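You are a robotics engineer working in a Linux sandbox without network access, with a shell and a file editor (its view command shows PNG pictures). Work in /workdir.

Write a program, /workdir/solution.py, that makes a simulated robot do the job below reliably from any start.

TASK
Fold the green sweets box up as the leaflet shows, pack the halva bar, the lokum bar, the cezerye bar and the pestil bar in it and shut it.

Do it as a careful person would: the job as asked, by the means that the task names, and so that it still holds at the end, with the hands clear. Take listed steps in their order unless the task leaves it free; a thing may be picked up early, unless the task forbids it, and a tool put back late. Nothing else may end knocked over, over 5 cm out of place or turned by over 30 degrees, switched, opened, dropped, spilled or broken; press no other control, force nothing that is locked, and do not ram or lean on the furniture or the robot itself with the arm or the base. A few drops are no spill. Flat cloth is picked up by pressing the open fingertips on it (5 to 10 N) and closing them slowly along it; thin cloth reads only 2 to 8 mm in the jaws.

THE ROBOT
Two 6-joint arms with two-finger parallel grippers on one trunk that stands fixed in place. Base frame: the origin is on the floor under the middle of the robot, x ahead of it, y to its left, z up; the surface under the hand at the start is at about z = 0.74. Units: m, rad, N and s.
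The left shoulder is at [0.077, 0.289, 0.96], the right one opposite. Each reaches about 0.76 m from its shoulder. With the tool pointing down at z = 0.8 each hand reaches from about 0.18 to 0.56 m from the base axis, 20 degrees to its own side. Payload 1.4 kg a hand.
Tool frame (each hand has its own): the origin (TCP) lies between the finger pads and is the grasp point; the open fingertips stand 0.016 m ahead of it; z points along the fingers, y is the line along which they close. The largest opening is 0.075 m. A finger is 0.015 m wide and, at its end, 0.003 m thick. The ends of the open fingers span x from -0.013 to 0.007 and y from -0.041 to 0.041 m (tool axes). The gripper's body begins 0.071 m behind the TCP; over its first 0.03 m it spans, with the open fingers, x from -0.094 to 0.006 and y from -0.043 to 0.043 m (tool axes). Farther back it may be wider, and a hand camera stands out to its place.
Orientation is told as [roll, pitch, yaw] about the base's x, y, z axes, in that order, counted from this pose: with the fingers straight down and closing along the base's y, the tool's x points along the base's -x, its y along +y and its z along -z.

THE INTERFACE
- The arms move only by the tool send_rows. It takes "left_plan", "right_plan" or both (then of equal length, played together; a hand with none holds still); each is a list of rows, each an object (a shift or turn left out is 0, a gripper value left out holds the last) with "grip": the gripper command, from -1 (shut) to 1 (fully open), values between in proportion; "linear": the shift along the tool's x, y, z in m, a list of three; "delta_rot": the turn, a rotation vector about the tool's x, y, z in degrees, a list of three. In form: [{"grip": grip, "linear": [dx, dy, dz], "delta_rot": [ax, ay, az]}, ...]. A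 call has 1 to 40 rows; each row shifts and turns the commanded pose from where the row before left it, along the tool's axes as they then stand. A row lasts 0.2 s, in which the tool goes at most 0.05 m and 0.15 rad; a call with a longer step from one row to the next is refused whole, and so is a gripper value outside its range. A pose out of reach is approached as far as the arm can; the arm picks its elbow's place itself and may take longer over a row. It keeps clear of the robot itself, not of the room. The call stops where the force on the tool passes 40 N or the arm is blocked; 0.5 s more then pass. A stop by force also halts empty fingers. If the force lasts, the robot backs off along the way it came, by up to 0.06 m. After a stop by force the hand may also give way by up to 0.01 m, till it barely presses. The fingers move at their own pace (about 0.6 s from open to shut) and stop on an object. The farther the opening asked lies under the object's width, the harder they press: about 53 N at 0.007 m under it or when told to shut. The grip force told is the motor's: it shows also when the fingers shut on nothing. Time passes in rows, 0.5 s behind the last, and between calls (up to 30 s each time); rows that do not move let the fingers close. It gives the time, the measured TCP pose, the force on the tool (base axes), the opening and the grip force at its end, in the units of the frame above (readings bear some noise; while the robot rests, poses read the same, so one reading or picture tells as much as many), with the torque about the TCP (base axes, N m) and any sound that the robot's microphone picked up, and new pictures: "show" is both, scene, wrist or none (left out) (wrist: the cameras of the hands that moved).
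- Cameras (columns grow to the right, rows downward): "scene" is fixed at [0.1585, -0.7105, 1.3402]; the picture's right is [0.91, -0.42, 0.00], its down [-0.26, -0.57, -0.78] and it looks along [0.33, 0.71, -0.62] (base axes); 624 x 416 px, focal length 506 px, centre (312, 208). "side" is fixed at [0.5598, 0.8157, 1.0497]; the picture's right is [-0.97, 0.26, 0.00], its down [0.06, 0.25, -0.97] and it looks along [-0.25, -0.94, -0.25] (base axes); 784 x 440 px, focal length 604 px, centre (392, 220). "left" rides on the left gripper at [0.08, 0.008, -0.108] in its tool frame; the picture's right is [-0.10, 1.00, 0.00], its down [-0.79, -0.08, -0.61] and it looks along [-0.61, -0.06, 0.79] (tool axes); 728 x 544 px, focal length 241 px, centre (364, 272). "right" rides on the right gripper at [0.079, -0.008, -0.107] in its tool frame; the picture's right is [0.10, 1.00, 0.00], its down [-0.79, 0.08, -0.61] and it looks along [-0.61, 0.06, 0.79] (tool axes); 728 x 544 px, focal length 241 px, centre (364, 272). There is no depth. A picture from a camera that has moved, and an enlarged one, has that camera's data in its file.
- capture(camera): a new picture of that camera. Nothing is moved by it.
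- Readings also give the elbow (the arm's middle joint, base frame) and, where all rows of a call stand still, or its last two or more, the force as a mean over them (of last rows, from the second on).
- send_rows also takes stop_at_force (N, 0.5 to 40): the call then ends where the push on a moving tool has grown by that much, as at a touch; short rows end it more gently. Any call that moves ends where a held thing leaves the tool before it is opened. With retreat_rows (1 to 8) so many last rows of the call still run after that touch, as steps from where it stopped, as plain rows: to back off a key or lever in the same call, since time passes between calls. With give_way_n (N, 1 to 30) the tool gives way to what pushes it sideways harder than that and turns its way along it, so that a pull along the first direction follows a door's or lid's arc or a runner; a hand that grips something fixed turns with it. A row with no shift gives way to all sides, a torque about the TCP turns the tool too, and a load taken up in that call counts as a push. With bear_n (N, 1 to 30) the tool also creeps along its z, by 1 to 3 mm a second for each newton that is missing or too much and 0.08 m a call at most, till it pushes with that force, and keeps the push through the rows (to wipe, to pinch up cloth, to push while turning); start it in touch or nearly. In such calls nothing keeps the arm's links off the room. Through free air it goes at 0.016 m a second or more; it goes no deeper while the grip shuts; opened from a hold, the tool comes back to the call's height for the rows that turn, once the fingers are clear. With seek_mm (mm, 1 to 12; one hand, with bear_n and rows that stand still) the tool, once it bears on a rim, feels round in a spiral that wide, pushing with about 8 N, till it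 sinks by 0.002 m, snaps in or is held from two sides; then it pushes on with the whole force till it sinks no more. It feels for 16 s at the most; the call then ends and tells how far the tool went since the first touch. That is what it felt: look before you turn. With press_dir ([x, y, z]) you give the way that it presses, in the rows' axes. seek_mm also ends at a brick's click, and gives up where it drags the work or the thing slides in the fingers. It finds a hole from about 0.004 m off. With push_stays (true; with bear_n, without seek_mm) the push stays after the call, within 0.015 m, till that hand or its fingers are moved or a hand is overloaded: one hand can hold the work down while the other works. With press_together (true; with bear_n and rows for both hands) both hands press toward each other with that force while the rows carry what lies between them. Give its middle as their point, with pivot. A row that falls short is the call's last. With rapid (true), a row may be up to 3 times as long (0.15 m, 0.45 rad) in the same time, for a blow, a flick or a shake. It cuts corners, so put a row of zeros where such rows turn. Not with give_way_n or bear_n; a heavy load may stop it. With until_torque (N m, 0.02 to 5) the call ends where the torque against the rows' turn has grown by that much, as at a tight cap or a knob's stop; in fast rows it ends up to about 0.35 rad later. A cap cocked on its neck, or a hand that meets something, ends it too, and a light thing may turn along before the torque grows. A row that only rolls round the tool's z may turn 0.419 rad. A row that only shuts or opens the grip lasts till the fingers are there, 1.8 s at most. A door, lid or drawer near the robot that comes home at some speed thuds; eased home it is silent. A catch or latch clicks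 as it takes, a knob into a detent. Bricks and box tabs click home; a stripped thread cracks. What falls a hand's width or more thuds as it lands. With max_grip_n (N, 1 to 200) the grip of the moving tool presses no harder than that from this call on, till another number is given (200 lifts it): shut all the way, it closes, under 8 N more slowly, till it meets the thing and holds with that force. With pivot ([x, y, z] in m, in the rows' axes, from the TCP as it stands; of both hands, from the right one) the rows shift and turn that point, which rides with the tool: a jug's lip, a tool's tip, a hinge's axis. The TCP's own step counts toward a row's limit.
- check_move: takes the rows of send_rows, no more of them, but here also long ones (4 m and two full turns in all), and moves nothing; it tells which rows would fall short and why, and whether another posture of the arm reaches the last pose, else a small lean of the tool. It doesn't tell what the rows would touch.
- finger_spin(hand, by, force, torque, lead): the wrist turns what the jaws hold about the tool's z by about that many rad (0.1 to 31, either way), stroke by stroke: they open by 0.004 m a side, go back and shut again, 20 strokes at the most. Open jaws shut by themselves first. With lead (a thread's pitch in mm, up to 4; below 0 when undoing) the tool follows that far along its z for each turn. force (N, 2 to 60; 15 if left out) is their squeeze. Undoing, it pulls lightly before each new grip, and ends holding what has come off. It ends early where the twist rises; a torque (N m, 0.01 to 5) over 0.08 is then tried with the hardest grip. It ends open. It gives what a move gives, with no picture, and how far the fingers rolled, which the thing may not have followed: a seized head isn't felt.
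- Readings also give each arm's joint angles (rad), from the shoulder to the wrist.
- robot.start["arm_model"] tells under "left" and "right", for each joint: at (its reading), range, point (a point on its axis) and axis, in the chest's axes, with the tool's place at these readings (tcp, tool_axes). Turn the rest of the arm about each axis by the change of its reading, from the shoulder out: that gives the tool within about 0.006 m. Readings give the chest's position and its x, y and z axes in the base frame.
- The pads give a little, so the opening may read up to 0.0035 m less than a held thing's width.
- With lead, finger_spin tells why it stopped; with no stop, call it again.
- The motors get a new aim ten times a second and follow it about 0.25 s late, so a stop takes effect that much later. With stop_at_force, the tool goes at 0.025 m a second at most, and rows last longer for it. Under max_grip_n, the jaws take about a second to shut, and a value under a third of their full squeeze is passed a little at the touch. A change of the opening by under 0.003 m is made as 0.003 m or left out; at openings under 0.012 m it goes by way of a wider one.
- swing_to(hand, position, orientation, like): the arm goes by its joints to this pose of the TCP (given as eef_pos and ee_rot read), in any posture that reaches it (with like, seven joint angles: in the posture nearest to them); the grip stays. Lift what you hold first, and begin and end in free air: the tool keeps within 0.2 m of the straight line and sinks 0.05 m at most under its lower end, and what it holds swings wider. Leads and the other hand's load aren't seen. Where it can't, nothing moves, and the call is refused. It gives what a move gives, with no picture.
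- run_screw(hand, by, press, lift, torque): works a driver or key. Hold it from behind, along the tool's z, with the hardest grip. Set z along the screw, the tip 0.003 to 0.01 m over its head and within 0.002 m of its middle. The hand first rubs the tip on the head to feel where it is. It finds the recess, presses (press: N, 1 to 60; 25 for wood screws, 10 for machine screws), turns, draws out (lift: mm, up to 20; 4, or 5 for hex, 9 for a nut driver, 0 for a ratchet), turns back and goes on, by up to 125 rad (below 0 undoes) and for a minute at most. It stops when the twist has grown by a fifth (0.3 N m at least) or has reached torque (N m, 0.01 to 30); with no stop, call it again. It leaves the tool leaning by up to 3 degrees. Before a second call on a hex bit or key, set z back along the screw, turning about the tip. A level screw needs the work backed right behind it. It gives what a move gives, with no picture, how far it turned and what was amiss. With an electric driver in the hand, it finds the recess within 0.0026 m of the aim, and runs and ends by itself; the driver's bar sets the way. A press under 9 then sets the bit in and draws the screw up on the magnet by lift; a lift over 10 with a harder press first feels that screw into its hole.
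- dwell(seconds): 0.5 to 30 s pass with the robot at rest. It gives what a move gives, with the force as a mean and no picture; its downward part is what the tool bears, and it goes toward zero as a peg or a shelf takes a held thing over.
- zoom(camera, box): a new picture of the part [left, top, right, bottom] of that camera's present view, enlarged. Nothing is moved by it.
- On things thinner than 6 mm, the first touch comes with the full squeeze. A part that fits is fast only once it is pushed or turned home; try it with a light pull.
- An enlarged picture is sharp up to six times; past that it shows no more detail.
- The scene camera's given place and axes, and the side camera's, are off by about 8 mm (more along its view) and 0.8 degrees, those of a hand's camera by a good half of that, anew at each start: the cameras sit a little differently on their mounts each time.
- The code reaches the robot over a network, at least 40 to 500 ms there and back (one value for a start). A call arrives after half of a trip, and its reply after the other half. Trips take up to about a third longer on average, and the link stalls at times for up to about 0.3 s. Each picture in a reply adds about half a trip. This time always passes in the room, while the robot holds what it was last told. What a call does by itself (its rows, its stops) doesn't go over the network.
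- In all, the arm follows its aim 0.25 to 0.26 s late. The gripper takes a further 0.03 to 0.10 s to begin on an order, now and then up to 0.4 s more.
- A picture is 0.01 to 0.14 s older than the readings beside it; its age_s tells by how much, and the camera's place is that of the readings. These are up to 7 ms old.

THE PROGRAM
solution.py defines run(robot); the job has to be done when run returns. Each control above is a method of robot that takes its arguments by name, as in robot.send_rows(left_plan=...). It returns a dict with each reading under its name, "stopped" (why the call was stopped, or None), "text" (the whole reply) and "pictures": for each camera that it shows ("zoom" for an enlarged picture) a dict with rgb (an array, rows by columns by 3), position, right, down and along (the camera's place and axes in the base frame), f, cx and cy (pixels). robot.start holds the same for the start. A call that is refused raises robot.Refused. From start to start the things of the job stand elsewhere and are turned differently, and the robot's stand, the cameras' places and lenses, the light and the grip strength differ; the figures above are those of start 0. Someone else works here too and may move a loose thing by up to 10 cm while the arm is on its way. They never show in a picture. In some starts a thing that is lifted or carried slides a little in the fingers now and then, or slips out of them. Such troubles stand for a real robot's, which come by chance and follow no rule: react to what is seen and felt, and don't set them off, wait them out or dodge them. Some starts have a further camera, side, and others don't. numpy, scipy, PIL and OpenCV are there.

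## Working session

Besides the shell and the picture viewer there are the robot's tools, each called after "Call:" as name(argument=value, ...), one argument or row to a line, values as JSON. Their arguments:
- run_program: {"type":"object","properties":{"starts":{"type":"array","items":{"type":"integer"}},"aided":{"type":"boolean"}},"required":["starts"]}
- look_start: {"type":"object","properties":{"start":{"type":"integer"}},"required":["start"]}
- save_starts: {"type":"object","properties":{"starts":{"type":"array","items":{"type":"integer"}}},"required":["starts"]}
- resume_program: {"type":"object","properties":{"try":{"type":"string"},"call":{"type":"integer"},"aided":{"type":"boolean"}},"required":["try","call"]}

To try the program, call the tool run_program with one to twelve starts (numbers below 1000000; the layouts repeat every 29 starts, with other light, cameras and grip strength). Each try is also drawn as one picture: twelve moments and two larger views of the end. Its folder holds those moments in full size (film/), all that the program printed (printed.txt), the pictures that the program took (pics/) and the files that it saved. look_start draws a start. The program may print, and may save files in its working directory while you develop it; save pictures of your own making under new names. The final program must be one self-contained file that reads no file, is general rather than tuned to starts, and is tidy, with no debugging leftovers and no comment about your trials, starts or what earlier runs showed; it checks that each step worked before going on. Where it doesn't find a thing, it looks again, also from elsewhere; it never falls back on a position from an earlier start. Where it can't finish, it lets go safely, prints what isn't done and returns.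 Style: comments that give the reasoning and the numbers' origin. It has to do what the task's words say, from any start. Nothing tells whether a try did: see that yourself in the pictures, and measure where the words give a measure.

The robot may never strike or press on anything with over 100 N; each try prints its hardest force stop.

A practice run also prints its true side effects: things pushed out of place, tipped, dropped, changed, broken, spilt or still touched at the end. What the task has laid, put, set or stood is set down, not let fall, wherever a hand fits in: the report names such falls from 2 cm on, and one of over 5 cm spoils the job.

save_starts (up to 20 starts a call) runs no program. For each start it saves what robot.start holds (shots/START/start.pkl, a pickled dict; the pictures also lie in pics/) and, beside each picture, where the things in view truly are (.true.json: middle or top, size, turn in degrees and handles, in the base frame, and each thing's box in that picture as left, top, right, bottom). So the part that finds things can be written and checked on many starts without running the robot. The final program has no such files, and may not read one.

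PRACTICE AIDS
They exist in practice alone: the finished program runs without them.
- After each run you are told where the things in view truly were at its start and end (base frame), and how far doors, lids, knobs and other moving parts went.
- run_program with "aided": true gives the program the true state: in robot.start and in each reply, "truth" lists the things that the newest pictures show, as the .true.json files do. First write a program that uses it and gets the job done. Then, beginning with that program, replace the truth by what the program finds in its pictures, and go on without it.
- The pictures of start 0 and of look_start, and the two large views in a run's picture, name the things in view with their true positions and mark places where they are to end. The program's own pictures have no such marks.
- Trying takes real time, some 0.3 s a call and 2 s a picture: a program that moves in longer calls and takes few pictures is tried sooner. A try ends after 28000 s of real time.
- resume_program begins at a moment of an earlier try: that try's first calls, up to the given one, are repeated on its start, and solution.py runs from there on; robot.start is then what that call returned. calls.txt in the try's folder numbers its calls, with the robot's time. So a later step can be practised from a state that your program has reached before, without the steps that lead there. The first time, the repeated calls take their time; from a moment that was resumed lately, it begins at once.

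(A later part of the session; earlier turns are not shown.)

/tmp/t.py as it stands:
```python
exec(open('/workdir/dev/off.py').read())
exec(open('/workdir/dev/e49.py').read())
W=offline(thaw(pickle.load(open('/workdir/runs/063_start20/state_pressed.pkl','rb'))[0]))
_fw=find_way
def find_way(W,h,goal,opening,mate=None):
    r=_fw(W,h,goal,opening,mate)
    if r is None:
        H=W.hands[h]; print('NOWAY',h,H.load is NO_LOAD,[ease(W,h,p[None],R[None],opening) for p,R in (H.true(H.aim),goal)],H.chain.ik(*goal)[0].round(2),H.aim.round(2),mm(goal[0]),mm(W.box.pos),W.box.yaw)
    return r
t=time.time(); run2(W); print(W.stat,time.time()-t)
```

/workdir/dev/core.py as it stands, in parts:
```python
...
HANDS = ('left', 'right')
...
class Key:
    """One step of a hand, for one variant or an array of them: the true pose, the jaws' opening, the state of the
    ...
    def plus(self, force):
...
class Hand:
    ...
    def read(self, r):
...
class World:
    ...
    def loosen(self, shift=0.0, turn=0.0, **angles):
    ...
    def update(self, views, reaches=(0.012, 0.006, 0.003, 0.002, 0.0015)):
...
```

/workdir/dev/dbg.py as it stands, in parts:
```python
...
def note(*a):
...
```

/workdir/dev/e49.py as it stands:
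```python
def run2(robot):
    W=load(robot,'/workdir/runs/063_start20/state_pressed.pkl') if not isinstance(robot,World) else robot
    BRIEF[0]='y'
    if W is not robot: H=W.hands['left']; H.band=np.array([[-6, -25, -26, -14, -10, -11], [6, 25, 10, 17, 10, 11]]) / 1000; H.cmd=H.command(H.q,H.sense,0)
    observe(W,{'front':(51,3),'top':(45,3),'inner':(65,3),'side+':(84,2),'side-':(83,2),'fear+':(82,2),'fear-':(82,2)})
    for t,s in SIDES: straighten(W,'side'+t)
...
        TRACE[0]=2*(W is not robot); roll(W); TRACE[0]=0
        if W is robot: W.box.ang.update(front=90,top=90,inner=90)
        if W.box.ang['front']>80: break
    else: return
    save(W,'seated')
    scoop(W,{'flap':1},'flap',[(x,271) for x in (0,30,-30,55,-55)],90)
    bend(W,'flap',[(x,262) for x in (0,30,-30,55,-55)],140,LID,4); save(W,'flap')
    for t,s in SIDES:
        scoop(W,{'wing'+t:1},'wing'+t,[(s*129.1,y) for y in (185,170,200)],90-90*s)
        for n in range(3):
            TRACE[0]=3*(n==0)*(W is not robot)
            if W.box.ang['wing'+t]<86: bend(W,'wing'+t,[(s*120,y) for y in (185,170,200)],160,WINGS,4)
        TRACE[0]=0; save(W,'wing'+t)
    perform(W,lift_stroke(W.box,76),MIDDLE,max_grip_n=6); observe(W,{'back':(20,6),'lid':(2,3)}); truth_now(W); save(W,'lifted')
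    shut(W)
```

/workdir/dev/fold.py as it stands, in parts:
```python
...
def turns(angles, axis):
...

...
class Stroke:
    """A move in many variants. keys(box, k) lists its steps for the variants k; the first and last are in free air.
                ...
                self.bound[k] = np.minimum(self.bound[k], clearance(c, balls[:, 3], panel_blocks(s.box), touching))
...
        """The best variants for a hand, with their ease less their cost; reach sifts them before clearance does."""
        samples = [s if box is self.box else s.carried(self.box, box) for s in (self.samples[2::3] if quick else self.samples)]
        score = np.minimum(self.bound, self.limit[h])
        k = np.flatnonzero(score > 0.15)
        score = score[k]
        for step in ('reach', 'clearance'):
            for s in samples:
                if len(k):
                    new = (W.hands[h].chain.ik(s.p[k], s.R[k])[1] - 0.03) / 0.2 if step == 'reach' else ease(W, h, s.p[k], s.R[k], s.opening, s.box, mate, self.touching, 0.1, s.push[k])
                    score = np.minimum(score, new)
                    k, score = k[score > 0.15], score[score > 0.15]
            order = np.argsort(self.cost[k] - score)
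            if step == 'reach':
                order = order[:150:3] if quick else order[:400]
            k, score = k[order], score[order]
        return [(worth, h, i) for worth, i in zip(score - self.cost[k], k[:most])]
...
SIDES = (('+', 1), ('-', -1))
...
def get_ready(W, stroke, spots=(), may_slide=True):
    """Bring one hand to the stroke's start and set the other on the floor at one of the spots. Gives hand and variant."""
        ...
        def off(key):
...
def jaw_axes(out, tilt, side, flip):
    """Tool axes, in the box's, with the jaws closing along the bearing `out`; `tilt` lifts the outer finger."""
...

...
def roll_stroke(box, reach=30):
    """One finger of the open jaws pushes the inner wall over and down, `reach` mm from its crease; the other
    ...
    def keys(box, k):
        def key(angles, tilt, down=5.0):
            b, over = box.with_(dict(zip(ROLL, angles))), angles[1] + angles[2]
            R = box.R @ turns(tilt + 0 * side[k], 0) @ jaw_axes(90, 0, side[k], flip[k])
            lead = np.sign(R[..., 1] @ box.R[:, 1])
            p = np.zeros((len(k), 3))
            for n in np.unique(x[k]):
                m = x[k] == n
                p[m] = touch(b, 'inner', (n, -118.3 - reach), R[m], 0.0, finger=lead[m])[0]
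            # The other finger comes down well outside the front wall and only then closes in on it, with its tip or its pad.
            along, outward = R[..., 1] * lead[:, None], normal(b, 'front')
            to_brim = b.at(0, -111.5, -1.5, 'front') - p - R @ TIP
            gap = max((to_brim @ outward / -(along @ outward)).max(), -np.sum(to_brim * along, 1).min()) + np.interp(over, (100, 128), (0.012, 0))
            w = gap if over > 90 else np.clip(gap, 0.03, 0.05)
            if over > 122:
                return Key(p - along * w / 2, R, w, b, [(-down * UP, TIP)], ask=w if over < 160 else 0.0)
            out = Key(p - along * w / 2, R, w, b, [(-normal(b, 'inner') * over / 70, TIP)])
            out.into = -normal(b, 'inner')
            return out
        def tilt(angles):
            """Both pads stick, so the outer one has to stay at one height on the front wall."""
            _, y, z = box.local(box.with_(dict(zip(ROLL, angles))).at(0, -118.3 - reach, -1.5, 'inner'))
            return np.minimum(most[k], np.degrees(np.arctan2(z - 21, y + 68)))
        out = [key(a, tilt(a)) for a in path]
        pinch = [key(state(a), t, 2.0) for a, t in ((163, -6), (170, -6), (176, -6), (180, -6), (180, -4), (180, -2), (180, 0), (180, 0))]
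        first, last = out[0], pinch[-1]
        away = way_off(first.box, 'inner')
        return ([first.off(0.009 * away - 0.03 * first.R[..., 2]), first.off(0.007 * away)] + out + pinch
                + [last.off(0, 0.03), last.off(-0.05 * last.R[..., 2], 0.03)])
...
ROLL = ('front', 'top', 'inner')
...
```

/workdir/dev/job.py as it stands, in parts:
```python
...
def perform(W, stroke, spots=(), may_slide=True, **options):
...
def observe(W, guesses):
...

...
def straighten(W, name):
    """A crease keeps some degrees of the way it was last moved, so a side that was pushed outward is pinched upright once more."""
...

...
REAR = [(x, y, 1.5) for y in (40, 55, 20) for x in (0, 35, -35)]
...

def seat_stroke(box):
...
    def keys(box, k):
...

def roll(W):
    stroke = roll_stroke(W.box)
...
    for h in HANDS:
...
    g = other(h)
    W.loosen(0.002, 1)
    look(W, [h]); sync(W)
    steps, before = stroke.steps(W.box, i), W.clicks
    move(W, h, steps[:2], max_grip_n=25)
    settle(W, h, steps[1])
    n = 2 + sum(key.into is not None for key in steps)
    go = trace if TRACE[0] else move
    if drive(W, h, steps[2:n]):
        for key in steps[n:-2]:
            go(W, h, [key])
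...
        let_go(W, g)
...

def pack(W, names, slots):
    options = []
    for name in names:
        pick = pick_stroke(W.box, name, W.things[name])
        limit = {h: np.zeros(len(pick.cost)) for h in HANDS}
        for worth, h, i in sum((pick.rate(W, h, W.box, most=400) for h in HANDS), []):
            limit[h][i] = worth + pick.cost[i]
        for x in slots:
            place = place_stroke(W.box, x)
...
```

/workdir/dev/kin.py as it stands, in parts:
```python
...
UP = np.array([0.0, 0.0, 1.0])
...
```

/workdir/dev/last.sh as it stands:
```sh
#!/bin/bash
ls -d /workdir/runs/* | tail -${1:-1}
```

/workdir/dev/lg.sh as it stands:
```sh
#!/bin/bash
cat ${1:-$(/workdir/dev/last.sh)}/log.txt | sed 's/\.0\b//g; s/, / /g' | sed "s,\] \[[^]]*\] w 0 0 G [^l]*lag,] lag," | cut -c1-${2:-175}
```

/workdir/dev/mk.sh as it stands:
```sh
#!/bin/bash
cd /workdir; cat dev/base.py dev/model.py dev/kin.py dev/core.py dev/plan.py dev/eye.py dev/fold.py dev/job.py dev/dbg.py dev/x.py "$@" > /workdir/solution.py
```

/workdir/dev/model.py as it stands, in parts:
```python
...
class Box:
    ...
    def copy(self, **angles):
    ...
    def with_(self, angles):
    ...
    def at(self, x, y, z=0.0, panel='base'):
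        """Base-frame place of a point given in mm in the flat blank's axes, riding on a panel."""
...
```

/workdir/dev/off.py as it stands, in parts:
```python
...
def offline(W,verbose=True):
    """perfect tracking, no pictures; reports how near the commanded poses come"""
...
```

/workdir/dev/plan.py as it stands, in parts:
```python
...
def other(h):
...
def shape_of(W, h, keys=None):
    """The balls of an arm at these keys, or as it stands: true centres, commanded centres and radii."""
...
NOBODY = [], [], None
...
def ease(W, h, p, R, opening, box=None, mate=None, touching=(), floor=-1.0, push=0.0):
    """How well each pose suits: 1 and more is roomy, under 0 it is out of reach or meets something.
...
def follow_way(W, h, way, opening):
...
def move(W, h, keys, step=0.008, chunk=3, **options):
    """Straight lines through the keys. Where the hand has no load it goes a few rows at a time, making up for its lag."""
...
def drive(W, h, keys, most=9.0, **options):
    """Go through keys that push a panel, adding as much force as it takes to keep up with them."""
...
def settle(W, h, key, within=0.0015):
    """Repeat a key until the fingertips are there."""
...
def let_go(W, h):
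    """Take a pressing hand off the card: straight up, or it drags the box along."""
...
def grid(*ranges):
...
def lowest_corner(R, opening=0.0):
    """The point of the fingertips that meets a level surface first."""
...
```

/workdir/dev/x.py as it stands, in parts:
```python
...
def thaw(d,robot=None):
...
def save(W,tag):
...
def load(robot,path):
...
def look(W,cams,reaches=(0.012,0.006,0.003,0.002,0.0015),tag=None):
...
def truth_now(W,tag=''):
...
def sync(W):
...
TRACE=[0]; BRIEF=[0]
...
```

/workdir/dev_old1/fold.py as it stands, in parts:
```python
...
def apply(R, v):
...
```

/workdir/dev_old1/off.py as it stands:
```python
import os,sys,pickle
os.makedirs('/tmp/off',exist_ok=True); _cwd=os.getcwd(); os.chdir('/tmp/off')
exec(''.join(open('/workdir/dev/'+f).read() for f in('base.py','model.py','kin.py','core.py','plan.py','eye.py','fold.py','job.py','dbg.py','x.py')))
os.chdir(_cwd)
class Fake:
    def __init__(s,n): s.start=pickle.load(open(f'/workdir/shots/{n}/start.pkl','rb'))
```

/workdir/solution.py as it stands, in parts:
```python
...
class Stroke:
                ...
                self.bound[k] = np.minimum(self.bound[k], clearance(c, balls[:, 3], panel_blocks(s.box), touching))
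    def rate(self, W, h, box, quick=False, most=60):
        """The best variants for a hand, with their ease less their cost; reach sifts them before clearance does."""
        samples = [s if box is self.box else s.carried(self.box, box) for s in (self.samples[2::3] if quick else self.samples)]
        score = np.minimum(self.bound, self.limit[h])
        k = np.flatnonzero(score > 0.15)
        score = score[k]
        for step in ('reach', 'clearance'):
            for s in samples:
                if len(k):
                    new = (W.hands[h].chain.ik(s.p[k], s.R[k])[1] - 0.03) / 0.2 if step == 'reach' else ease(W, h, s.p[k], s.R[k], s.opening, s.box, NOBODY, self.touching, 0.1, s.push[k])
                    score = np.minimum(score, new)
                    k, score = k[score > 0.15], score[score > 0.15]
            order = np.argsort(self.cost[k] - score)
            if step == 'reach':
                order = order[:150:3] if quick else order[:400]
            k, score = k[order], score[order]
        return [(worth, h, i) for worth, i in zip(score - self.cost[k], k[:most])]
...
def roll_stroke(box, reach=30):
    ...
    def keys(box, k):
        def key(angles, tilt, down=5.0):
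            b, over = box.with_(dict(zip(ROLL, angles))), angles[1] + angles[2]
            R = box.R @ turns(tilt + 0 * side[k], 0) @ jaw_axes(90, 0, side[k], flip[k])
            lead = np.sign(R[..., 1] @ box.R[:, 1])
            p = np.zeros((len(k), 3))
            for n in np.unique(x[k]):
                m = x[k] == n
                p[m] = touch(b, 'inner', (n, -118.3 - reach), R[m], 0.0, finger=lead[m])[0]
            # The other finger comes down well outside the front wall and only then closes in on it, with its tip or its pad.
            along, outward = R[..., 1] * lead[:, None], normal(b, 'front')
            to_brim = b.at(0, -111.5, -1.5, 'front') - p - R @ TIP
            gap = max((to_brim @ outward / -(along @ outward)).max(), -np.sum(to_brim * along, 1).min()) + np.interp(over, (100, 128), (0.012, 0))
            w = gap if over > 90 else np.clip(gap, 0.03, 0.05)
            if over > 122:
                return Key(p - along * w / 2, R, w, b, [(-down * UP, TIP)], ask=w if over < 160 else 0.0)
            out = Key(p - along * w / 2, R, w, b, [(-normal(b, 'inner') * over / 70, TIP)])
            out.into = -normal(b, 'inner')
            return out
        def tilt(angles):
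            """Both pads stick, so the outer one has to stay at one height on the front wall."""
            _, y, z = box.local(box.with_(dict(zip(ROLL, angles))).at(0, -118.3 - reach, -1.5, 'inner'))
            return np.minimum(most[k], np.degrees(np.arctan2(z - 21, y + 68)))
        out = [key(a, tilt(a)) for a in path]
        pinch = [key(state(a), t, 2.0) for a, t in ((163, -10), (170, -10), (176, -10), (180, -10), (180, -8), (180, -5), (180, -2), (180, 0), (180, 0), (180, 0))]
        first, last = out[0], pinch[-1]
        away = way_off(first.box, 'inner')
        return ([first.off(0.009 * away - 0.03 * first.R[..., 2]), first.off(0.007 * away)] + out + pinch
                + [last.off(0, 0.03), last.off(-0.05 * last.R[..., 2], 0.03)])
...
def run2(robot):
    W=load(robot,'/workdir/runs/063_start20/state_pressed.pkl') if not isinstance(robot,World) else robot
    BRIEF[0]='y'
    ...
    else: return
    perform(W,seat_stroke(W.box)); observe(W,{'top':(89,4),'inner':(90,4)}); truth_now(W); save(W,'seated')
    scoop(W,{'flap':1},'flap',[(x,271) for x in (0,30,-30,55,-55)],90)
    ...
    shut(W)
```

Call:
resume_program(
  try="063_start20",
  call=621,
  aided=true,
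)

```text
start 20: the program ran to its end; ended at 944 s after 314 calls; force stops 1, the hardest at 40 N; side effects: gb box is still touched; picture: runs/076_start20/film.png
truly, at the start (base frame, m): green sweets box middle [0.354, -0.071, 0.741], turned 0.0 degrees; halva bar middle [0.273, 0.258, 0.749], turned -1.0 degrees; green sweets box inside top [0.354, -0.069, 0.743], turned 0.0 degrees; lokum bar middle [0.446, 0.293, 0.749], turned 77.0 degrees; cezerye bar middle [0.25, -0.302, 0.749], turned -4.0 degrees; pestil bar middle [0.401, -0.289, 0.749], turned -174.0 degrees; green sweets box inner wall middle [0.354, -0.212, 0.741], turned to 0.0 degrees (shut 90.0, open 0.0); green sweets box wall top middle [0.354, -0.186, 0.741], turned to -0.0 degrees (shut 90.0, open 0.0); green sweets box front wall middle [0.354, -0.16, 0.741], turned to -0.0 degrees (shut 90.0, open 0.0); green sweets box left front ear middle [0.235, -0.163, 0.741], turned to -0.0 degrees (shut 90.0, open 0.0); green sweets box left lid wing middle [0.245, 0.105, 0.741], turned to 0.0 degrees (shut 90.0, open 0.0); green sweets box left back ear middle [0.235, 0.018, 0.741], turned to 0.0 degrees (shut 90.0, open 0.0); green sweets box lid middle [0.354, 0.102, 0.741], turned to -0.0 degrees (shut 90.0, open 0.0); green sweets box back wall middle [0.354, 0.018, 0.741], turned to -0.0 degrees (shut 90.0, open 0.0); green sweets box right front ear middle [0.473, -0.163, 0.741], turned to -0.0 degrees (shut 90.0, open 0.0); green sweets box left side middle [0.235, -0.071, 0.741], turned to 0.0 degrees (shut 90.0, open 0.0)
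truly, at the end (base frame, m): green sweets box middle [0.355, -0.084, 0.741], turned -19.0 degrees; halva bar middle [0.273, 0.258, 0.749], turned -1.0 degrees; green sweets box inside top [0.355, -0.083, 0.743], turned -19.0 degrees; lokum bar middle [0.446, 0.293, 0.749], turned 77.0 degrees; cezerye bar middle [0.25, -0.302, 0.749], turned -4.0 degrees; pestil bar middle [0.401, -0.289, 0.749], turned -174.0 degrees; green sweets box inner wall middle [0.331, -0.153, 0.791], turned to 70.4 degrees (shut 90.0, open 0.0); green sweets box back wall middle [0.384, 0.0, 0.741], turned to -0.0 degrees (shut 90.0, open 0.0); green sweets box wall top middle [0.324, -0.173, 0.781], turned to 38.8 degrees (shut 90.0, open 0.0); green sweets box front wall middle [0.328, -0.16, 0.759], turned to 52.3 degrees (shut 90.0, open 0.0); green sweets box left back ear middle [0.306, 0.004, 0.768], turned to 80.5 degrees (shut 90.0, open 0.0); green sweets box right back ear middle [0.447, -0.045, 0.766], turned to 80.6 degrees (shut 90.0, open 0.0); green sweets box right front ear middle [0.399, -0.171, 0.767], turned to 82.7 degrees (shut 90.0, open 0.0); green sweets box left front ear middle [0.264, -0.125, 0.768], turned to 80.4 degrees (shut 90.0, open 0.0); green sweets box left side middle [0.26, -0.051, 0.764], turned to 80.9 degrees (shut 90.0, open 0.0); green sweets box right side middle [0.448, -0.117, 0.764], turned to 84.0 degrees (shut 90.0, open 0.0)
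truly, parts that move: green sweets box inner wall turns from 90 (shut) to 0 (open) degrees: 0 at the start, 0 to 119.3 on the way, 70.4 at the end; green sweets box wall top turns from 90 (shut) to 0 (open) degrees: -0 at the start, -0 to 70.2 on the way, 38.8 at the end; green sweets box front wall turns from 90 (shut) to 0 (open) degrees: -0 at the start, -0 to 91 on the way, 52.3 at the end; green sweets box left front ear turns from 90 (shut) to 0 (open) degrees: -0 at the start, -0 to 115.2 on the way, 80.4 at the end; green sweets box left lid wing turns from 90 (shut) to 0 (open) degrees: 0 at the start, 0 to 0 on the way, 0 at the end; green sweets box left back ear turns from 90 (shut) to 0 (open) degrees: 0 at the start, 0 to 80.6 on the way, 80.5 at the end; green sweets box lid turns from 90 (shut) to 0 (open) degrees: -0 at the start, -0 to -0 on the way, -0 at the end; green sweets box back wall turns from 90 (shut) to 0 (open) degrees: -0 at the start, -0 to 0.5 on the way, -0 at the end
```

```bash
cd /workdir; dev/lg.sh | grep -v '^look' | cut -c1-150 | tail -130
```

```text
  now front 51.1 top 45.8 inner 66.2 side+ 84.7 fear+ 81.2 bear+ 80.9 side- 81.9 fear- 82.5 bear- 80.8
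READY right 28 1.01
 s 1 [-94 29] [-57 51] w42 lag [-1 -2 -1] P [-0 0 -2] front 61 fear+ 92 fear- 94 [-4 -2] 0
 s 3 [-83 24] [-49 44] w40 lag [-1 1 0] P [-1 -1 -2] front 71 top 50 side+ 90 fear+ 98 side- 90 fear- 102 [-4 -2] 0
 s 5 [-76 23] [-42 39] w37 lag [-1 4 -4] P [0 0 -5] front 75 top 44 inner 78 side+ 88 fear+ 88 side- 92 fear- 102 [-4 -2] 0
 s 7 [-73 28] [-39 36] w34 lag [-1 3 -8] P [0 0 -5] front 82 top 28 inner 95 fear+ 89 side- 92 fear- 102 [-4 -1] 0
 s 9 [-71 28] [-38 34] w33 lag [-1 1 -8] P [0 0 -5] front 85 top 23 inner 102 fear+ 89 side- 92 fear- 101 [-4 -1] 0
 s 11 [-69 29] [-38 33] w31 lag [-1 -0 -8] P [0 0 -5] front 88 top 18 inner 108 fear+ 89 side- 92 fear- 101 [-4 -1] 0
 s 13 [-68 29] [-39 31] w30 lag [-1 -1 -8] P [0 0 -5] front 90 top 18 inner 112 fear+ 90 side- 92 fear- 101 [-4 -1] 0
 s 15 [-67 29] [-39 29] w28 lag [-1 -3 -8] P [0 0 -5] front 91 top 25 inner 108 fear+ 94 side- 92 fear- 100 [-4 -1] 0
 s 17 [-68 29] [-41 27] w28 lag [-1 -3 -8] P [0 0 -5] front 91 top 31 inner 107 fear+ 93 side- 92 fear- 98 [-4 -1] 0
STOP stopped in row 2 (right hand): the held thing left the tool; the comma [[-0.3 0.1 2.5] [0.6 -0.3 0]]
 s 19 [-72 22] [-48 18] w25 lag [-0 0 -0] P [0 0 0] front 88 top 60 inner 99 side+ 87 fear+ 89 side- 87 fear- 89 [-4 -1] 0
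 s 21 [-71 22] [-59 20] w12 lag [-1 2 -2] P [0 0 -2] front 90 top 70 inner 110 side+ 88 fear+ 90 side- 88 fear- 90 [-4 -1] 0
 s 23 [-71 22] [-60 20] w12 lag [-2 -0 -2] P [0 0 -2] front 90 top 70 inner 110 side+ 88 fear+ 90 side- 88 fear- 90 [-4 -1] 0
 s 25 [-67 21] [-58 20] w9 lag [-1 -1 -3] P [0 0 -2] front 90 top 64 inner 116 side+ 88 fear+ 90 side- 88 fear- 90 [-4 -1] 0
 s 27 [-66 20] [-58 20] w8 lag [-1 -2 -3] P [0 0 -2] front 90 top 60 inner 119 side+ 88 fear+ 90 side- 88 fear- 90 [-4 -2] 0
 s 29 [-66 20] [-58 20] w8 lag [-1 -2 -3] P [0 0 -2] front 90 top 60 inner 119 side+ 88 fear+ 90 side- 88 fear- 90 [-4 -2] 0
 s 31 [-66 20] [-58 20] w8 lag [-1 -1 -3] P [0 0 -2] front 90 top 60 inner 119 side+ 88 fear+ 90 side- 88 fear- 90 [-4 -2] 0
 s 33 [-67 19] [-58 19] w8 lag [-1 -1 -2] P [0 0 -10] front 90 top 60 inner 119 side+ 88 fear+ 90 side- 88 fear- 90 [-4 -2] 0
 s 35 [-67 19] [-59 19] w8 lag [-1 -1 -1] P [0 0 -18] front 90 top 60 inner 119 side+ 88 fear+ 90 side- 88 fear- 90 [-4 -2] 0
 s 37 [-68 18] [-59 18] w8 lag [-1 -0 -1] P [0 0 -22] front 90 top 60 inner 119 side+ 88 fear+ 90 side- 88 fear- 90 [-4 -2] 0
 s 39 [-68 18] [-59 18] w8 lag [-1 0 -0] P [0 0 -26] front 90 top 61 inner 119 side+ 88 fear+ 90 side- 88 fear- 90 [-4 -2] 0
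 s 41 [-68 18] [-59 18] w9 lag [-1 -0 -0] P [0 0 -32] front 90 top 62 inner 118 side+ 88 fear+ 90 side- 88 fear- 90 [-3 -2] 0
CLICKS 0
  now front 53.5 top 45.2 inner 67.6 side+ 84.8 fear+ 81.2 bear+ 80.9 side- 82.4 fear- 82.2 bear- 80.9
TRUE  733 front 52.5 top 44.3 inner 69.1 side+ 84 fear+ 82.8 bear+ 80.6 side- 83.9 fear- 82.7 bear- 80.6 [356 -77] -19 0
READY right 28 1
 s 43 [-95 30] [-58 51] w42 lag [-1 2 -2] P [0 0 -2] front 60 fear+ 91 fear- 91 [-4 -1] 0
 s 45 [-83 25] [-49 44] w39 lag [0 2 -2] P [0 0 -2] front 71 top 47 side+ 90 fear+ 100 side- 90 fear- 103 [-4 -1] 0
 s 47 [-76 24] [-43 40] w36 lag [1 4 -5] P [0 0 -5] front 76 inner 76 side+ 88 fear+ 88 side- 92 fear- 103 [-4 -1] 0
 s 49 [-74 31] [-41 38] w34 lag [0 5 -10] P [0 0 -5] front 80 top 35 inner 87 fear+ 88 side- 92 fear- 103 [-4 -1] 0
 s 51 [-72 31] [-40 37] w33 lag [0 2 -11] P [0 0 -5] front 83 top 29 inner 94 fear+ 89 side- 92 fear- 103 [-4 -1] 0
 s 53 [-70 32] [-38 35] w32 lag [0 0 -11] P [0 0 -5] front 86 top 20 inner 103 fear+ 89 side- 92 fear- 103 [-4 -1] 0
 s 55 [-68 32] [-38 34] w31 lag [0 -2 -11] P [0 0 -5] front 89 top 17 inner 108 fear+ 89 side- 92 fear- 103 [-4 -1] 0
 s 57 [-67 32] [-38 32] w29 lag [0 -3 -11] P [0 0 -5] front 91 top 16 inner 111 fear+ 94 side- 92 fear- 102 [-4 -1] 0
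 s 59 [-67 32] [-38 31] w29 lag [1 -5 -11] P [0 0 -5] front 91 top 22 inner 108 fear+ 94 side- 92 fear- 101 [-4 -1] 0
 s 61 [-68 32] [-41 29] w28 lag [1 -5 -11] P [0 0 -5] front 91 top 24 inner 112 fear+ 93 side- 92 fear- 98 [-4 -1] 0
 s 63 [-69 29] [-58 27] w11 lag [-1 2 -8] P [0 0 -2] front 90 top 63 inner 116 side+ 88 fear+ 90 side- 88 fear- 90 [-4 -1] 0
 s 65 [-70 29] [-59 27] w11 lag [-1 -1 -9] P [0 0 -2] front 90 top 63 inner 116 side+ 88 fear+ 90 side- 88 fear- 90 [-4 -1] 0
 s 67 [-67 27] [-58 26] w9 lag [1 -2 -8] P [0 0 -2] front 90 top 61 inner 118 side+ 88 fear+ 90 side- 88 fear- 90 [-4 -1] 0
 s 69 [-66 26] [-57 26] w8 lag [1 -2 -9] P [0 0 -2] front 90 top 61 inner 119 side+ 88 fear+ 90 side- 88 fear- 90 [-4 -1] 0
 s 71 [-66 26] [-57 26] w8 lag [1 -2 -9] P [0 0 -2] front 90 top 61 inner 119 side+ 88 fear+ 90 side- 88 fear- 90 [-4 -1] 0
 s 73 [-66 26] [-57 26] w9 lag [1 -2 -9] P [0 0 -2] front 90 top 61 inner 119 side+ 88 fear+ 90 side- 88 fear- 90 [-4 -1] 0
 s 75 [-67 25] [-58 25] w9 lag [1 -1 -7] P [0 0 -10] front 90 top 63 inner 116 side+ 88 fear+ 90 side- 88 fear- 90 [-4 -1] 0
 s 77 [-67 24] [-58 24] w9 lag [1 -1 -7] P [0 0 -18] front 90 top 66 inner 114 side+ 88 fear+ 90 side- 88 fear- 90 [-4 -1] 0
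 s 79 [-67 24] [-58 24] w9 lag [1 -1 -6] P [0 0 -22] front 90 top 67 inner 113 side+ 88 fear+ 90 side- 88 fear- 90 [-4 -1] 0
 s 81 [-68 22] [-59 22] w9 lag [1 -0 -4] P [0 0 -26] front 90 top 70 inner 110 side+ 88 fear+ 90 side- 88 fear- 90 [-4 -1] 0
 s 83 [-70 18] [-61 18] w9 lag [4 2 -0] P [0 0 -32] front 90 top 70 inner 110 side+ 88 fear+ 90 side- 88 fear- 90 [-4 -1] 0
CLICKS 0
  now front 53.2 top 41.9 inner 69.7 side+ 84.8 fear+ 81.1 bear+ 80.9 side- 82.5 fear- 82.2 bear- 80.9
TRUE  833 front 52.4 top 41.9 inner 69.7 side+ 84 fear+ 82.8 bear+ 80.6 side- 82.6 fear- 81.7 bear- 80.6 [356 -77] -19 0
READY right 28 1
 s 85 [-95 31] [-59 52] w42 lag [1 1 -2] P [0 0 -2] front 60 fear+ 87 fear- 91 [-4 -2] 0
 s 87 [-79 26] [-46 46] w39 lag [1 -1 -2] P [1 -0 -3] front 75 side+ 87 fear+ 104 side- 88 fear- 110 [-4 -2] 0
 s 89 [-74 26] [-41 42] w37 lag [2 3 -7] P [0 0 -5] front 80 top 44 inner 72 fear+ 88 side- 92 fear- 114 [-4 -2] 0
STOP stopped in row 3 (right hand): the held thing left the tool; the comma [[-0.5 1.6 2.5] [-0.5 -0.8 2.5]]
 s 91 [-71 32] [-37 40] w35 lag [1 2 -11] P [0 0 -5] front 85 top 29 inner 87 fear+ 89 side- 92 fear- 114 [-4 -2] 0
 s 93 [-70 32] [-36 39] w34 lag [1 -0 -12] P [0 0 -5] front 87 top 21 inner 94 fear+ 89 side- 92 fear- 114 [-4 -2] 0
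 s 95 [-68 33] [-35 38] w33 lag [1 -2 -13] P [0 0 -5] front 90 top 14 inner 100 fear+ 90 side- 92 fear- 113 [-4 -2] 0
 s 97 [-67 35] [-34 37] w33 lag [1 -4 -14] P [0 0 -5] front 91 top 13 inner 102 fear+ 98 side- 92 fear- 113 [-4 -2] 0
 s 99 [-67 36] [-34 37] w33 lag [1 -5 -16] P [0 0 -5] front 91 top 15 inner 100 fear+ 98 side- 92 fear- 112 [-4 -2] 0
 s 101 [-67 38] [-34 36] w33 lag [1 -7 -17] P [0 0 -5] front 91 top 16 inner 100 fear+ 98 side- 92 fear- 112 [-4 -2] 0
 s 103 [-67 39] [-34 36] w33 lag [2 -9 -18] P [0 0 -5] front 91 top 17 inner 100 fear+ 98 side- 92 fear- 111 [-4 -2] 0
 s 105 [-68 40] [-35 36] w33 lag [1 -11 -19] P [0 0 -2] front 91 top 17 inner 100 fear+ 97 side- 92 fear- 110 [-4 -2] 0
 s 107 [-68 40] [-37 36] w32 lag [0 -13 -19] P [0 0 -2] front 91 top 17 inner 101 fear+ 97 side- 92 fear- 110 [-4 -2] 0
 s 109 [-66 39] [-40 38] w26 lag [1 -11 -21] P [0 0 -2] front 91 top 17 inner 102 fear+ 97 side- 92 fear- 109 [-4 -2] 0
 s 111 [-66 39] [-44 40] w22 lag [2 -8 -22] P [0 0 -2] front 91 top 18 inner 102 fear+ 96 side- 92 fear- 108 [-4 -2] 0
 s 113 [-66 39] [-45 40] w22 lag [2 -8 -22] P [0 0 -2] front 91 top 18 inner 103 fear+ 96 side- 92 fear- 107 [-4 -2] 0
 s 115 [-66 39] [-44 40] w22 lag [2 -8 -22] P [0 0 -2] front 91 top 22 inner 99 fear+ 91 side- 92 fear- 107 [-4 -2] 0
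 s 117 [-67 38] [-45 39] w22 lag [2 -8 -21] P [0 0 -10] front 91 top 24 inner 97 fear+ 91 side- 92 fear- 107 [-4 -2] 0
 s 119 [-67 37] [-45 38] w22 lag [2 -8 -20] P [0 0 -18] front 91 top 27 inner 95 fear+ 96 side- 92 fear- 106 [-4 -1] 0
 s 121 [-68 35] [-46 36] w22 lag [3 -6 -18] P [0 0 -22] front 91 top 27 inner 96 fear+ 96 side- 92 fear- 106 [-4 -1] 0
 s 123 [-70 32] [-50 33] w20 lag [5 -4 -15] P [0 0 -26] front 91 top 19 inner 108 fear+ 94 side- 92 fear- 102 [-4 -1] 0
STOP stopped in row 2 (right hand): the force on the tool passed its limit  [[-0.6 0.1 2.7] [0.2 0.5 3.8]]
CLICKS 0
  now front 53.4 top 38.8 inner 69.5 side+ 84.8 fear+ 81.1 bear+ 80.9 side- 82.4 fear- 82.1 bear- 80.9
TRUE  935 front 52.4 top 38.8 inner 70.4 side+ 84 fear+ 82.7 bear+ 80.6 side- 80.9 fear- 80.4 bear- 80.5 [355 -84] -19 0
```

```bash
cd /workdir && python3 - <<'E'
s=open('dev/job.py').read()
a=s.index("def roll(W):"); b=s.index("def pack(W, names, slots):")
s=s[:a]+'''def seat_stroke(box):
    """Shut fingertips, set across the double wall, press its top down."""
    x, side, across, yaw = grid((-75, -55, -35, 0, 35, 55, 75), np.arange(-50, 51, 10), (0, 10, 20), (-30, -15, 0, 15, 30, 150, 165, 180, 195, 210))
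    R_all = turns(-across, 0) @ turns(side, 1) @ jaw_axes(90, 0, 0 * side, yaw)
    def keys(box, k):
        R = box.R @ R_all[k]
        top = np.array([box.at(n, -61.5, 47.5) for n in x[k]])
        key = Key(top - apply(R, lowest_corner(R) * [0, 1, 1]), R, 0.0, box)
        return ([key.off(0.02 * UP - 0.02 * R[..., 2]), key.off(0.007 * UP)] + [key.plus(-f * UP) for f in (3, 8, 14, 20, 26, 29, 29, 12, 2)]
                + [key.off(0.006 * UP), key.off(0.02 * UP - 0.02 * R[..., 2])])
    return Stroke(box, keys, 0.003 * np.abs(side) + 0.001 * np.abs(x) + 0.006 * np.abs(across - 5) + 0.3 * np.abs(np.sin(np.radians(yaw))), ROLL)

def roll(W):
    stroke = roll_stroke(W.box)
    rolled = W.box.copy(front=90, top=75, inner=105, **{n + t: 90 for n in ('side', 'fear') for t in '+-'})
    seat = seat_stroke(rolled)
    for h in HANDS:
        # A way of rolling is only as good as the room that it leaves the other hand for pressing.
        limit = np.zeros(len(stroke.cost))
        for worth, _, i in stroke.rate(W, h, W.box, most=25):
            best = seat.rate(W, other(h), rolled, mate=shape_of(W, h, stroke.steps(W.box, i)[-3:-2]))[:1]
            limit[i] = best[0][0] + 0.3 if best else 0
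        stroke.limit[h] = limit
    h, i = get_ready(W, stroke, REAR, False)
    g = other(h)
    W.loosen(0.002, 1)
    look(W, [h]); sync(W)
    steps, before = stroke.steps(W.box, i), W.clicks
    move(W, h, steps[:2], max_grip_n=25)
    settle(W, h, steps[1])
    n = 2 + sum(key.into is not None for key in steps)
    go = trace if TRACE[0] else move
    if drive(W, h, steps[2:n]):
        for key in steps[n:-2]:
            go(W, h, [key])
        W.box = W.box.with_(rolled.ang)
        W.loosen(0.003, 1)
        let_go(W, g)
        worth, _, j = seat.rate(W, g, W.box, mate=shape_of(W, h))[0]
        note('SEAT', round(worth, 2), j)
        first = seat.steps(W.box, j)[0]
        follow_way(W, g, find_way(W, g, (first.p, first.R), 0.0), 0.0)
        look(W, [g]); sync(W)
        keys = seat.steps(W.box, j)
        move(W, g, keys[:2]); settle(W, g, keys[1])
        go(W, g, keys[2:4])
        go(W, h, [steps[-3]] * 2, max_grip_n=9)
        go(W, g, keys[4:])
    move(W, h, steps[-2:])
    note('CLICKS', W.clicks - before)
    observe(W, {n: (a, 8) for n, a in zip(ROLL, (89, 89, 90) if W.clicks > before else (50, 45, 65))}); truth_now(W)

'''+s[b:]
open('dev/job.py','w').write(s)
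s=open('dev/fold.py').read()
s=s.replace("def rate(self, W, h, box, quick=False, most=60):","def rate(self, W, h, box, quick=False, most=60, mate=NOBODY):")
s=s.replace("s.opening, s.box, NOBODY, self.touching, 0.1, s.push[k])","s.opening, s.box, mate, self.touching, 0.1, s.push[k])")
s=s.replace("((163, -10), (170, -10), (176, -10), (180, -10), (180, -8), (180, -5), (180, -2), (180, 0), (180, 0), (180, 0))","((163, -6), (170, -6), (176, -6), (180, -6), (180, -4), (180, -2), (180, 0), (180, 0))")
open('dev/fold.py','w').write(s)
s=open('dev/e49.py').read()
s=s.replace("    for n in range(3):\n        TRACE[0]=2*","    for t,s in SIDES: straighten(W,'side'+t)\n    for n in range(1):\n        TRACE[0]=2*")
s=s.replace("    perform(W,seat_stroke(W.box)); observe(W,{'top':(89,4),'inner':(90,4)}); truth_now(W); save(W,'seated')","    save(W,'seated')")
open('dev/e49.py','w').write(s)
E
python3 /tmp/t.py 2>&1 | grep -v '^  now' | cut -c1-150 | tail -32
```

```text
READY right 10 1.18
READY right 9 1.21
Traceback (most recent call last):
  File "/tmp/t.py", line 10, in <module>
    t=time.time(); run2(W); print(W.stat,time.time()-t)
                   ~~~~^^^
  File "<string>", line 8, in run2
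  File "<string>", line 1436, in roll
  File "<string>", line 1159, in get_ready
  File "<string>", line 1153, in choose
Trouble: out of reach
```

```bash
cd /workdir && cat > /tmp/t3.py <<'E'
exec(open('/workdir/dev/off.py').read())
W=offline(thaw(pickle.load(open('/workdir/runs/063_start20/state_pressed.pkl','rb'))[0]))
W.box.ang.update(front=51,top=45,inner=65)
stroke = roll_stroke(W.box)
rolled = W.box.copy(front=90, top=75, inner=105, **{n + t: 90 for n in ('side', 'fear') for t in '+-'})
seat = seat_stroke(rolled)
x, side, flip, most = grid((0, -22, 22, -44, 44), np.arange(-40, 41, 10), (90, -90), (22, 30, 38))
X, S, A, Y = grid((-75, -55, -35, 0, 35, 55, 75), np.arange(-50, 51, 10), (0, 10, 20), (-30, -15, 0, 15, 30, 150, 165, 180, 195, 210))
for h in HANDS:
    print(h,'alone',[(round(w,2),X[j],S[j],A[j],Y[j]) for w,_,j in seat.rate(W,other(h),rolled)[:2]])
    for worth,_,i in stroke.rate(W,h,W.box,most=100)[::3]:
        seat.cost0=seat.cost
        m=shape_of(W,h,stroke.steps(W.box,i)[-3:-2]); g=other(h)
        sc=np.min([ease(W,g,s.p,s.R,0.0,rolled,m,ROLL,-9,s.push) for s in seat.samples[::4]],0); j=np.argmax(sc-seat.cost)
        print(h,round(worth,2),x[i],side[i],flip[i],most[i],'->',round(sc[j],2),X[j],S[j],A[j],Y[j])
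E
python3 /tmp/t3.py | sed 's/np.[a-z]*64//g'
```

```text
left alone [((1.18), (0), (0), (0), (0)), ((1.14), (0), (-10), (0), (0))]
right alone [((1.12), (0), (-20), (10), (180)), ((1.08), (0), (-10), (20), (180))]
right 1.14 0 0 -90 30 -> 0.14 -55 -10 20 -15
right 1.08 0 0 -90 38 -> 0.14 -55 -10 20 -15
right 1.06 0 -10 -90 22 -> -0.02 -75 -10 20 -15
right 1.05 22 -10 -90 30 -> 0.07 -35 -20 20 -15
right 1.02 22 -10 -90 38 -> 0.07 -35 -20 20 -15
right 1.01 44 -10 -90 30 -> 0.33 0 -20 20 -15
right 0.98 0 10 -90 22 -> 0.13 -55 0 20 -15
right 0.98 44 0 -90 22 -> 0.15 0 -10 20 -15
right 0.97 -22 10 -90 30 -> 0.07 -75 0 20 -15
right 0.96 22 -20 -90 22 -> -0.5 0 -40 20 -15
right 0.94 -22 10 -90 38 -> 0.07 -75 0 20 -15
right 0.93 -44 10 -90 30 -> -0.16 -75 -10 20 -15
right 0.9 -44 10 -90 38 -> -0.16 -75 -10 20 -15
right 0.87 44 -30 -90 30 -> -0.22 0 -40 20 -15
right 0.82 0 -20 -90 22 -> -1.24 -75 -10 20 0
right 0.53 -22 20 -90 30 -> 0.01 -35 -20 20 -15
right 0.5 -22 20 -90 22 -> 0.01 -35 -20 20 -15
right 0.47 44 10 -90 38 -> 0.54 -75 0 20 -15
right 0.45 -44 20 -90 38 -> -0.03 -75 -10 20 -15
right 0.25 0 -20 -90 30 -> -1.24 -75 -10 20 0
right 0.04 22 20 -90 38 -> 0.54 -75 0 20 -15
right -0.06 44 -40 -90 22 -> -1.41 75 0 20 -15
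```

```bash
cd /workdir && python3 - <<'E'
s=open('dev/job.py').read()
s=s.replace("np.arange(-50, 51, 10), (0, 10, 20), (-30, -15, 0, 15, 30, 150, 165, 180, 195, 210))","np.arange(-50, 51, 10), (0, 12, 24, 34), (-45, -30, -15, 0, 15, 30, 45, 135, 150, 165, 180, 195, 210, 225))")
s=s.replace("""[key.plus(-f * UP) for f in (3, 8, 14, 20, 26, 29, 29, 12, 2)]""","""[key.plus(f * down) for f in (3, 8, 14, 20, 26, 29, 29, 12, 2)]""")
s=s.replace("""        return ([key.off(0.02 * UP - 0.02 * R[..., 2]), key.off(0.007 * UP)]""","""        down = -(box.R @ turns(-across[k] / 2.5, 0))[..., 2]
        return ([key.off(0.02 * UP - 0.02 * R[..., 2]), key.off(0.007 * UP)]""")
open('dev/job.py','w').write(s)
E
sed -i 's/^X, S, A, Y = .*/X, S, A, Y = grid((-75, -55, -35, 0, 35, 55, 75), np.arange(-50, 51, 10), (0, 12, 24, 34), (-45, -30, -15, 0, 15, 30, 45, 135, 150, 165, 180, 195, 210, 225))/; s/\[::3\]:/[::6]:/' /tmp/t3.py; python3 /tmp/t3.py | sed 's/np.[a-z]*64//g';  python3 /tmp/t.py 2>&1 | grep -v '^  now' | cut -c1-150 | head -12
```

```text
left alone [((1.18), (0), (0), (0), (0)), ((1.14), (0), (-10), (0), (0))]
right alone [((1.11), (0), (-20), (12), (180)), ((1.07), (0), (-10), (12), (180))]
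right 1.14 0 0 -90 30 -> 1.03 -75 0 34 -30
right 1.06 0 -10 -90 22 -> 0.36 -55 -10 34 -30
right 1.02 22 -10 -90 38 -> 1.0 -55 -10 34 -30
right 0.98 0 10 -90 22 -> 1.01 -75 0 34 -30
right 0.97 -22 10 -90 30 -> 0.78 -75 0 34 -45
right 0.94 -22 10 -90 38 -> 0.78 -75 0 34 -45
right 0.9 -44 10 -90 38 -> 0.2 -75 0 34 -15
right 0.82 0 -20 -90 22 -> -0.24 -55 -20 34 -15
right 0.5 -22 20 -90 22 -> 1.03 -75 0 34 -30
right 0.45 -44 20 -90 38 -> 0.59 -75 0 34 -45
right 0.04 22 20 -90 38 -> 1.06 -35 -10 34 -30
READY right 10 1.18
READY right 9 1.21
READY right 244 0.37
SEAT 0.16 2058
CLICKS 0
SCOOP flap
READY left 11 1.15
BEND flap 13.7 140
READY left 610 0.86
SCOOP wing+
READY left 12 0.64
BEND wing+ 13.6 160
```

```bash
cd /workdir && python3 - <<'E'
s=open('dev/fold.py').read()
s=s.replace("""            order = np.argsort(self.cost[k] - score)
            if step == 'reach':
""","""            if step == 'reach' and mate is not NOBODY and len(k):
                s = samples[len(samples) // 2]
                score = np.minimum(score, ease(W, h, s.p[k], s.R[k], s.opening, s.box, mate, self.touching, 0.1, s.push[k]))
                k, score = k[score > 0.15], score[score > 0.15]
            order = np.argsort(self.cost[k] - score)
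            if step == 'reach':
""")
open('dev/fold.py','w').write(s)
s=open('dev/job.py').read()
s=s.replace("stroke.rate(W, h, W.box, most=25):","stroke.rate(W, h, W.box, most=30)[::3]:")
open('dev/job.py','w').write(s)
E
time python3 /tmp/t.py 2>&1 | grep -v '^  now' | cut -c1-150 | head -6; dev/mk.sh dev/e49.py
```

```text
READY right 10 1.18
READY right 9 1.21
READY right 245 0.78
SEAT 0.63 1499
CLICKS 0
SCOOP flap
real	1m28.504s
user	1m24.244s
sys	0m4.396s
```

Call:
resume_program(
  try="063_start20",
  call=621,
  aided=true,
)

```text
start 20: the program ran to its end; ended at 875 s after 159 calls; force stops 0; side effects: gb box front is still touched; gb box inner is still touched; picture: runs/077_start20/film.png
truly, at the start (base frame, m): green sweets box middle [0.354, -0.071, 0.741], turned 0.0 degrees; halva bar middle [0.273, 0.258, 0.749], turned -1.0 degrees; green sweets box inside top [0.354, -0.069, 0.743], turned 0.0 degrees; lokum bar middle [0.446, 0.293, 0.749], turned 77.0 degrees; cezerye bar middle [0.25, -0.302, 0.749], turned -4.0 degrees; pestil bar middle [0.401, -0.289, 0.749], turned -174.0 degrees; green sweets box inner wall middle [0.354, -0.212, 0.741], turned to 0.0 degrees (shut 90.0, open 0.0); green sweets box wall top middle [0.354, -0.186, 0.741], turned to -0.0 degrees (shut 90.0, open 0.0); green sweets box front wall middle [0.354, -0.16, 0.741], turned to -0.0 degrees (shut 90.0, open 0.0); green sweets box left front ear middle [0.235, -0.163, 0.741], turned to -0.0 degrees (shut 90.0, open 0.0); green sweets box left lid wing middle [0.245, 0.105, 0.741], turned to 0.0 degrees (shut 90.0, open 0.0); green sweets box left back ear middle [0.235, 0.018, 0.741], turned to 0.0 degrees (shut 90.0, open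 0.0); green sweets box lid middle [0.354, 0.102, 0.741], turned to -0.0 degrees (shut 90.0, open 0.0); green sweets box back wall middle [0.354, 0.018, 0.741], turned to -0.0 degrees (shut 90.0, open 0.0); green sweets box right front ear middle [0.473, -0.163, 0.741], turned to -0.0 degrees (shut 90.0, open 0.0); green sweets box left side middle [0.235, -0.071, 0.741], turned to 0.0 degrees (shut 90.0, open 0.0)
truly, at the end (base frame, m): green sweets box middle [0.358, -0.095, 0.776], turned -19.0 degrees; halva bar middle [0.273, 0.258, 0.749], turned -1.0 degrees; green sweets box inside top [0.359, -0.093, 0.777], turned -19.0 degrees; lokum bar middle [0.446, 0.293, 0.749], turned 77.0 degrees; cezerye bar middle [0.25, -0.302, 0.749], turned -4.0 degrees; pestil bar middle [0.401, -0.289, 0.749], turned -174.0 degrees; green sweets box wall top middle [0.339, -0.15, 0.834], turned to 53.6 degrees (shut 90.0, open 0.0); green sweets box inner wall middle [0.344, -0.135, 0.818], turned to 85.1 degrees (shut 90.0, open 0.0); green sweets box front wall middle [0.337, -0.155, 0.81], turned to 85.3 degrees (shut 90.0, open 0.0); green sweets box left front ear middle [0.274, -0.128, 0.81], turned to 89.1 degrees (shut 90.0, open 0.0); green sweets box left side middle [0.267, -0.059, 0.799], turned to 87.8 degrees (shut 90.0, open 0.0); green sweets box right side middle [0.451, -0.123, 0.799], turned to 87.8 degrees (shut 90.0, open 0.0); green sweets box left back ear middle [0.313, -0.005, 0.788], turned to 80.5 degrees (shut 90.0, open 0.0); green sweets box right back ear middle [0.449, -0.052, 0.788], turned to 80.5 degrees (shut 90.0, open 0.0); green sweets box back wall middle [0.387, -0.012, 0.762], turned to 1.9 degrees (shut 90.0, open 0.0); green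 sweets box left lid wing middle [0.312, 0.105, 0.752], turned to 0.1 degrees (shut 90.0, open 0.0)
truly, parts that move: green sweets box inner wall turns from 90 (shut) to 0 (open) degrees: 0 at the start, 0 to 118.1 on the way, 85.1 at the end; green sweets box wall top turns from 90 (shut) to 0 (open) degrees: -0 at the start, -0 to 68.6 on the way, 53.6 at the end; green sweets box front wall turns from 90 (shut) to 0 (open) degrees: -0 at the start, -0 to 90.5 on the way, 85.3 at the end; green sweets box left front ear turns from 90 (shut) to 0 (open) degrees: -0 at the start, -0 to 105.5 on the way, 89.1 at the end; green sweets box left lid wing turns from 90 (shut) to 0 (open) degrees: 0 at the start, 0 to 0.1 on the way, 0.1 at the end; green sweets box left back ear turns from 90 (shut) to 0 (open) degrees: 0 at the start, 0 to 80.6 on the way, 80.5 at the end; green sweets box lid turns from 90 (shut) to 0 (open) degrees: -0 at the start, -0 to -0 on the way, -0 at the end; green sweets box back wall turns from 90 (shut) to 0 (open) degrees: -0 at the start, -0.3 to 1.9 on the way, 1.9 at the end
```

```bash
cd /workdir; dev/lg.sh | grep -v '^look\|^  now' | cut -c1-130 | tail -130
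```

```text
READY right 10 1.18
TRUE  647 front 51.1 top 45.6 inner 66.1 side+ 84 fear+ 82.5 bear+ 80.6 fear- 81.4 bear- 80.6 [356 -77] -19 0
READY right 9 1.21
TRUE  666 front 50.6 top 45.6 inner 65.8 fear+ 82.1 bear+ 80.5 side- 82.4 fear- 81.1 bear- 80.6 [357 -79] -20 0
READY right 34 0.84
 s 1 [-96 31] [-58 53] w44 lag [-1 -2 -0] P [-0 0 -2] front 60 fear+ 89 fear- 92 [-4 -1] 0
 s 3 [-84 26] [-48 47] w41 lag [-0 1 -1] P [-0 -1 -2] front 71 top 49 side+ 88 fear+ 99 side- 88 fear- 104 [-4 -1] 0
 s 5 [-75 21] [-39 40] w40 lag [0 1 -3] P [-0 -1 -2] front 77 inner 76 fear+ 88 side- 92 fear- 105 [-4 -1] 0
STOP stopped in row 3 (right hand): the held thing left the tool; the comma [[0.6 1.4 4.5] [-0.5 0 1.4]]
 s 7 [-74 22] [-40 30] w35 lag [-1 5 -0] P [0 0 -5] front 83 top 48 inner 86 side+ 88 fear+ 89 side- 88 fear- 89 [-4 -1] 0
 s 9 [-72 21] [-41 26] w32 lag [-2 4 1] P [0 0 -5] front 84 top 51 inner 87 side+ 89 fear+ 89 side- 89 fear- 89 [-4 -1] 0
 s 11 [-72 20] [-42 24] w30 lag [-3 3 1] P [0 0 -5] front 85 top 52 inner 91 side+ 89 fear+ 89 side- 89 fear- 89 [-4 -2] 0
 s 13 [-72 20] [-43 21] w29 lag [-4 4 1] P [0 0 -5] front 86 top 56 inner 92 side+ 89 fear+ 89 side- 89 fear- 89 [-4 -2] 0
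 s 15 [-72 20] [-45 20] w26 lag [-4 3 1] P [0 0 -5] front 87 top 59 inner 93 side+ 89 fear+ 89 side- 89 fear- 89 [-4 -2] 0
 s 17 [-72 20] [-46 18] w26 lag [-4 2 1] P [0 0 -5] front 88 top 62 inner 94 side+ 89 fear+ 89 side- 89 fear- 89 [-4 -2] 0
 s 19 [-73 20] [-48 16] w25 lag [-5 2 2] P [0 0 -5] front 88 top 64 inner 96 side+ 87 fear+ 89 side- 87 fear- 89 [-4 -2] 0
 s 21 [-69 20] [-59 20] w10 lag [-4 2 -1] P [0 0 -2] front 90 top 67 inner 113 side+ 88 fear+ 90 side- 88 fear- 90 [-4 -2] 1
 s 23 [-69 20] [-60 19] w10 lag [-4 -0 -1] P [0 0 -2] front 90 top 67 inner 113 side+ 88 fear+ 90 side- 88 fear- 90 [-3 -2] 0
 s 25 [-68 19] [-60 18] w9 lag [-4 -0 -1] P [0 0 -2] front 90 top 64 inner 116 side+ 88 fear+ 90 side- 88 fear- 90 [-3 -2] 0
 s 27 [-68 19] [-59 19] w8 lag [-4 -0 -1] P [0 0 -2] front 90 top 62 inner 118 side+ 88 fear+ 90 side- 88 fear- 90 [-3 -2] 0
SEAT 0.62 323
 s 29 [-65 51] w0 lag [1 3 -3] P [-0 -2 -8]  [-7 -2] 1
 s 31 [-68 19] [-60 19] w8 lag [-5 4 -1] P [0 0 -2]  [-7 -2] 1
 s 33 [-65 48] w0 lag [3 3 0] P [-0 -5 -19]  [-7 -3] 1
 s 35 [-63 41] w0 lag [6 1 7] P [-0 -7 -28]  [-8 -3] 1
 s 37 [-65 48] w0 lag [1 3 -2] P [-0 -3 -12]  [-8 -3] 1
 s 39 [-65 57] w0 lag [-5 2 -4] P [0 0 0]  [-8 -4] 0
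CLICKS 0
TRUE  780 front 85.3 top 53.6 inner 85.1 back 1.9 side+ 87.8 bear+ 80.5 side- 87.8 fear- 89.1 bear- 80.5 [358 -95] -19 10
SAVE seated call 780 t 874.2
SCOOP flap
lap':1},'flap',[(x,271) for x in (0,30,-30,55,-55)],90)
  File "solution.py" line 1388 in scoop
    done = perform(W scoop_stroke(W.box shares name edges out rise) max_grip_n=squeeze)
  File "solution.py" line 1350 in perform
    h i = get_ready(W stroke spots may_slide)
  File "solution.py" line 1163 in get_ready
    _ h i poses = choose(W stroke spots may_slide)
  File "solution.py" line 1157 in choose
    raise Trouble('out of reach')
<run_path>.Trouble: out of reach
```

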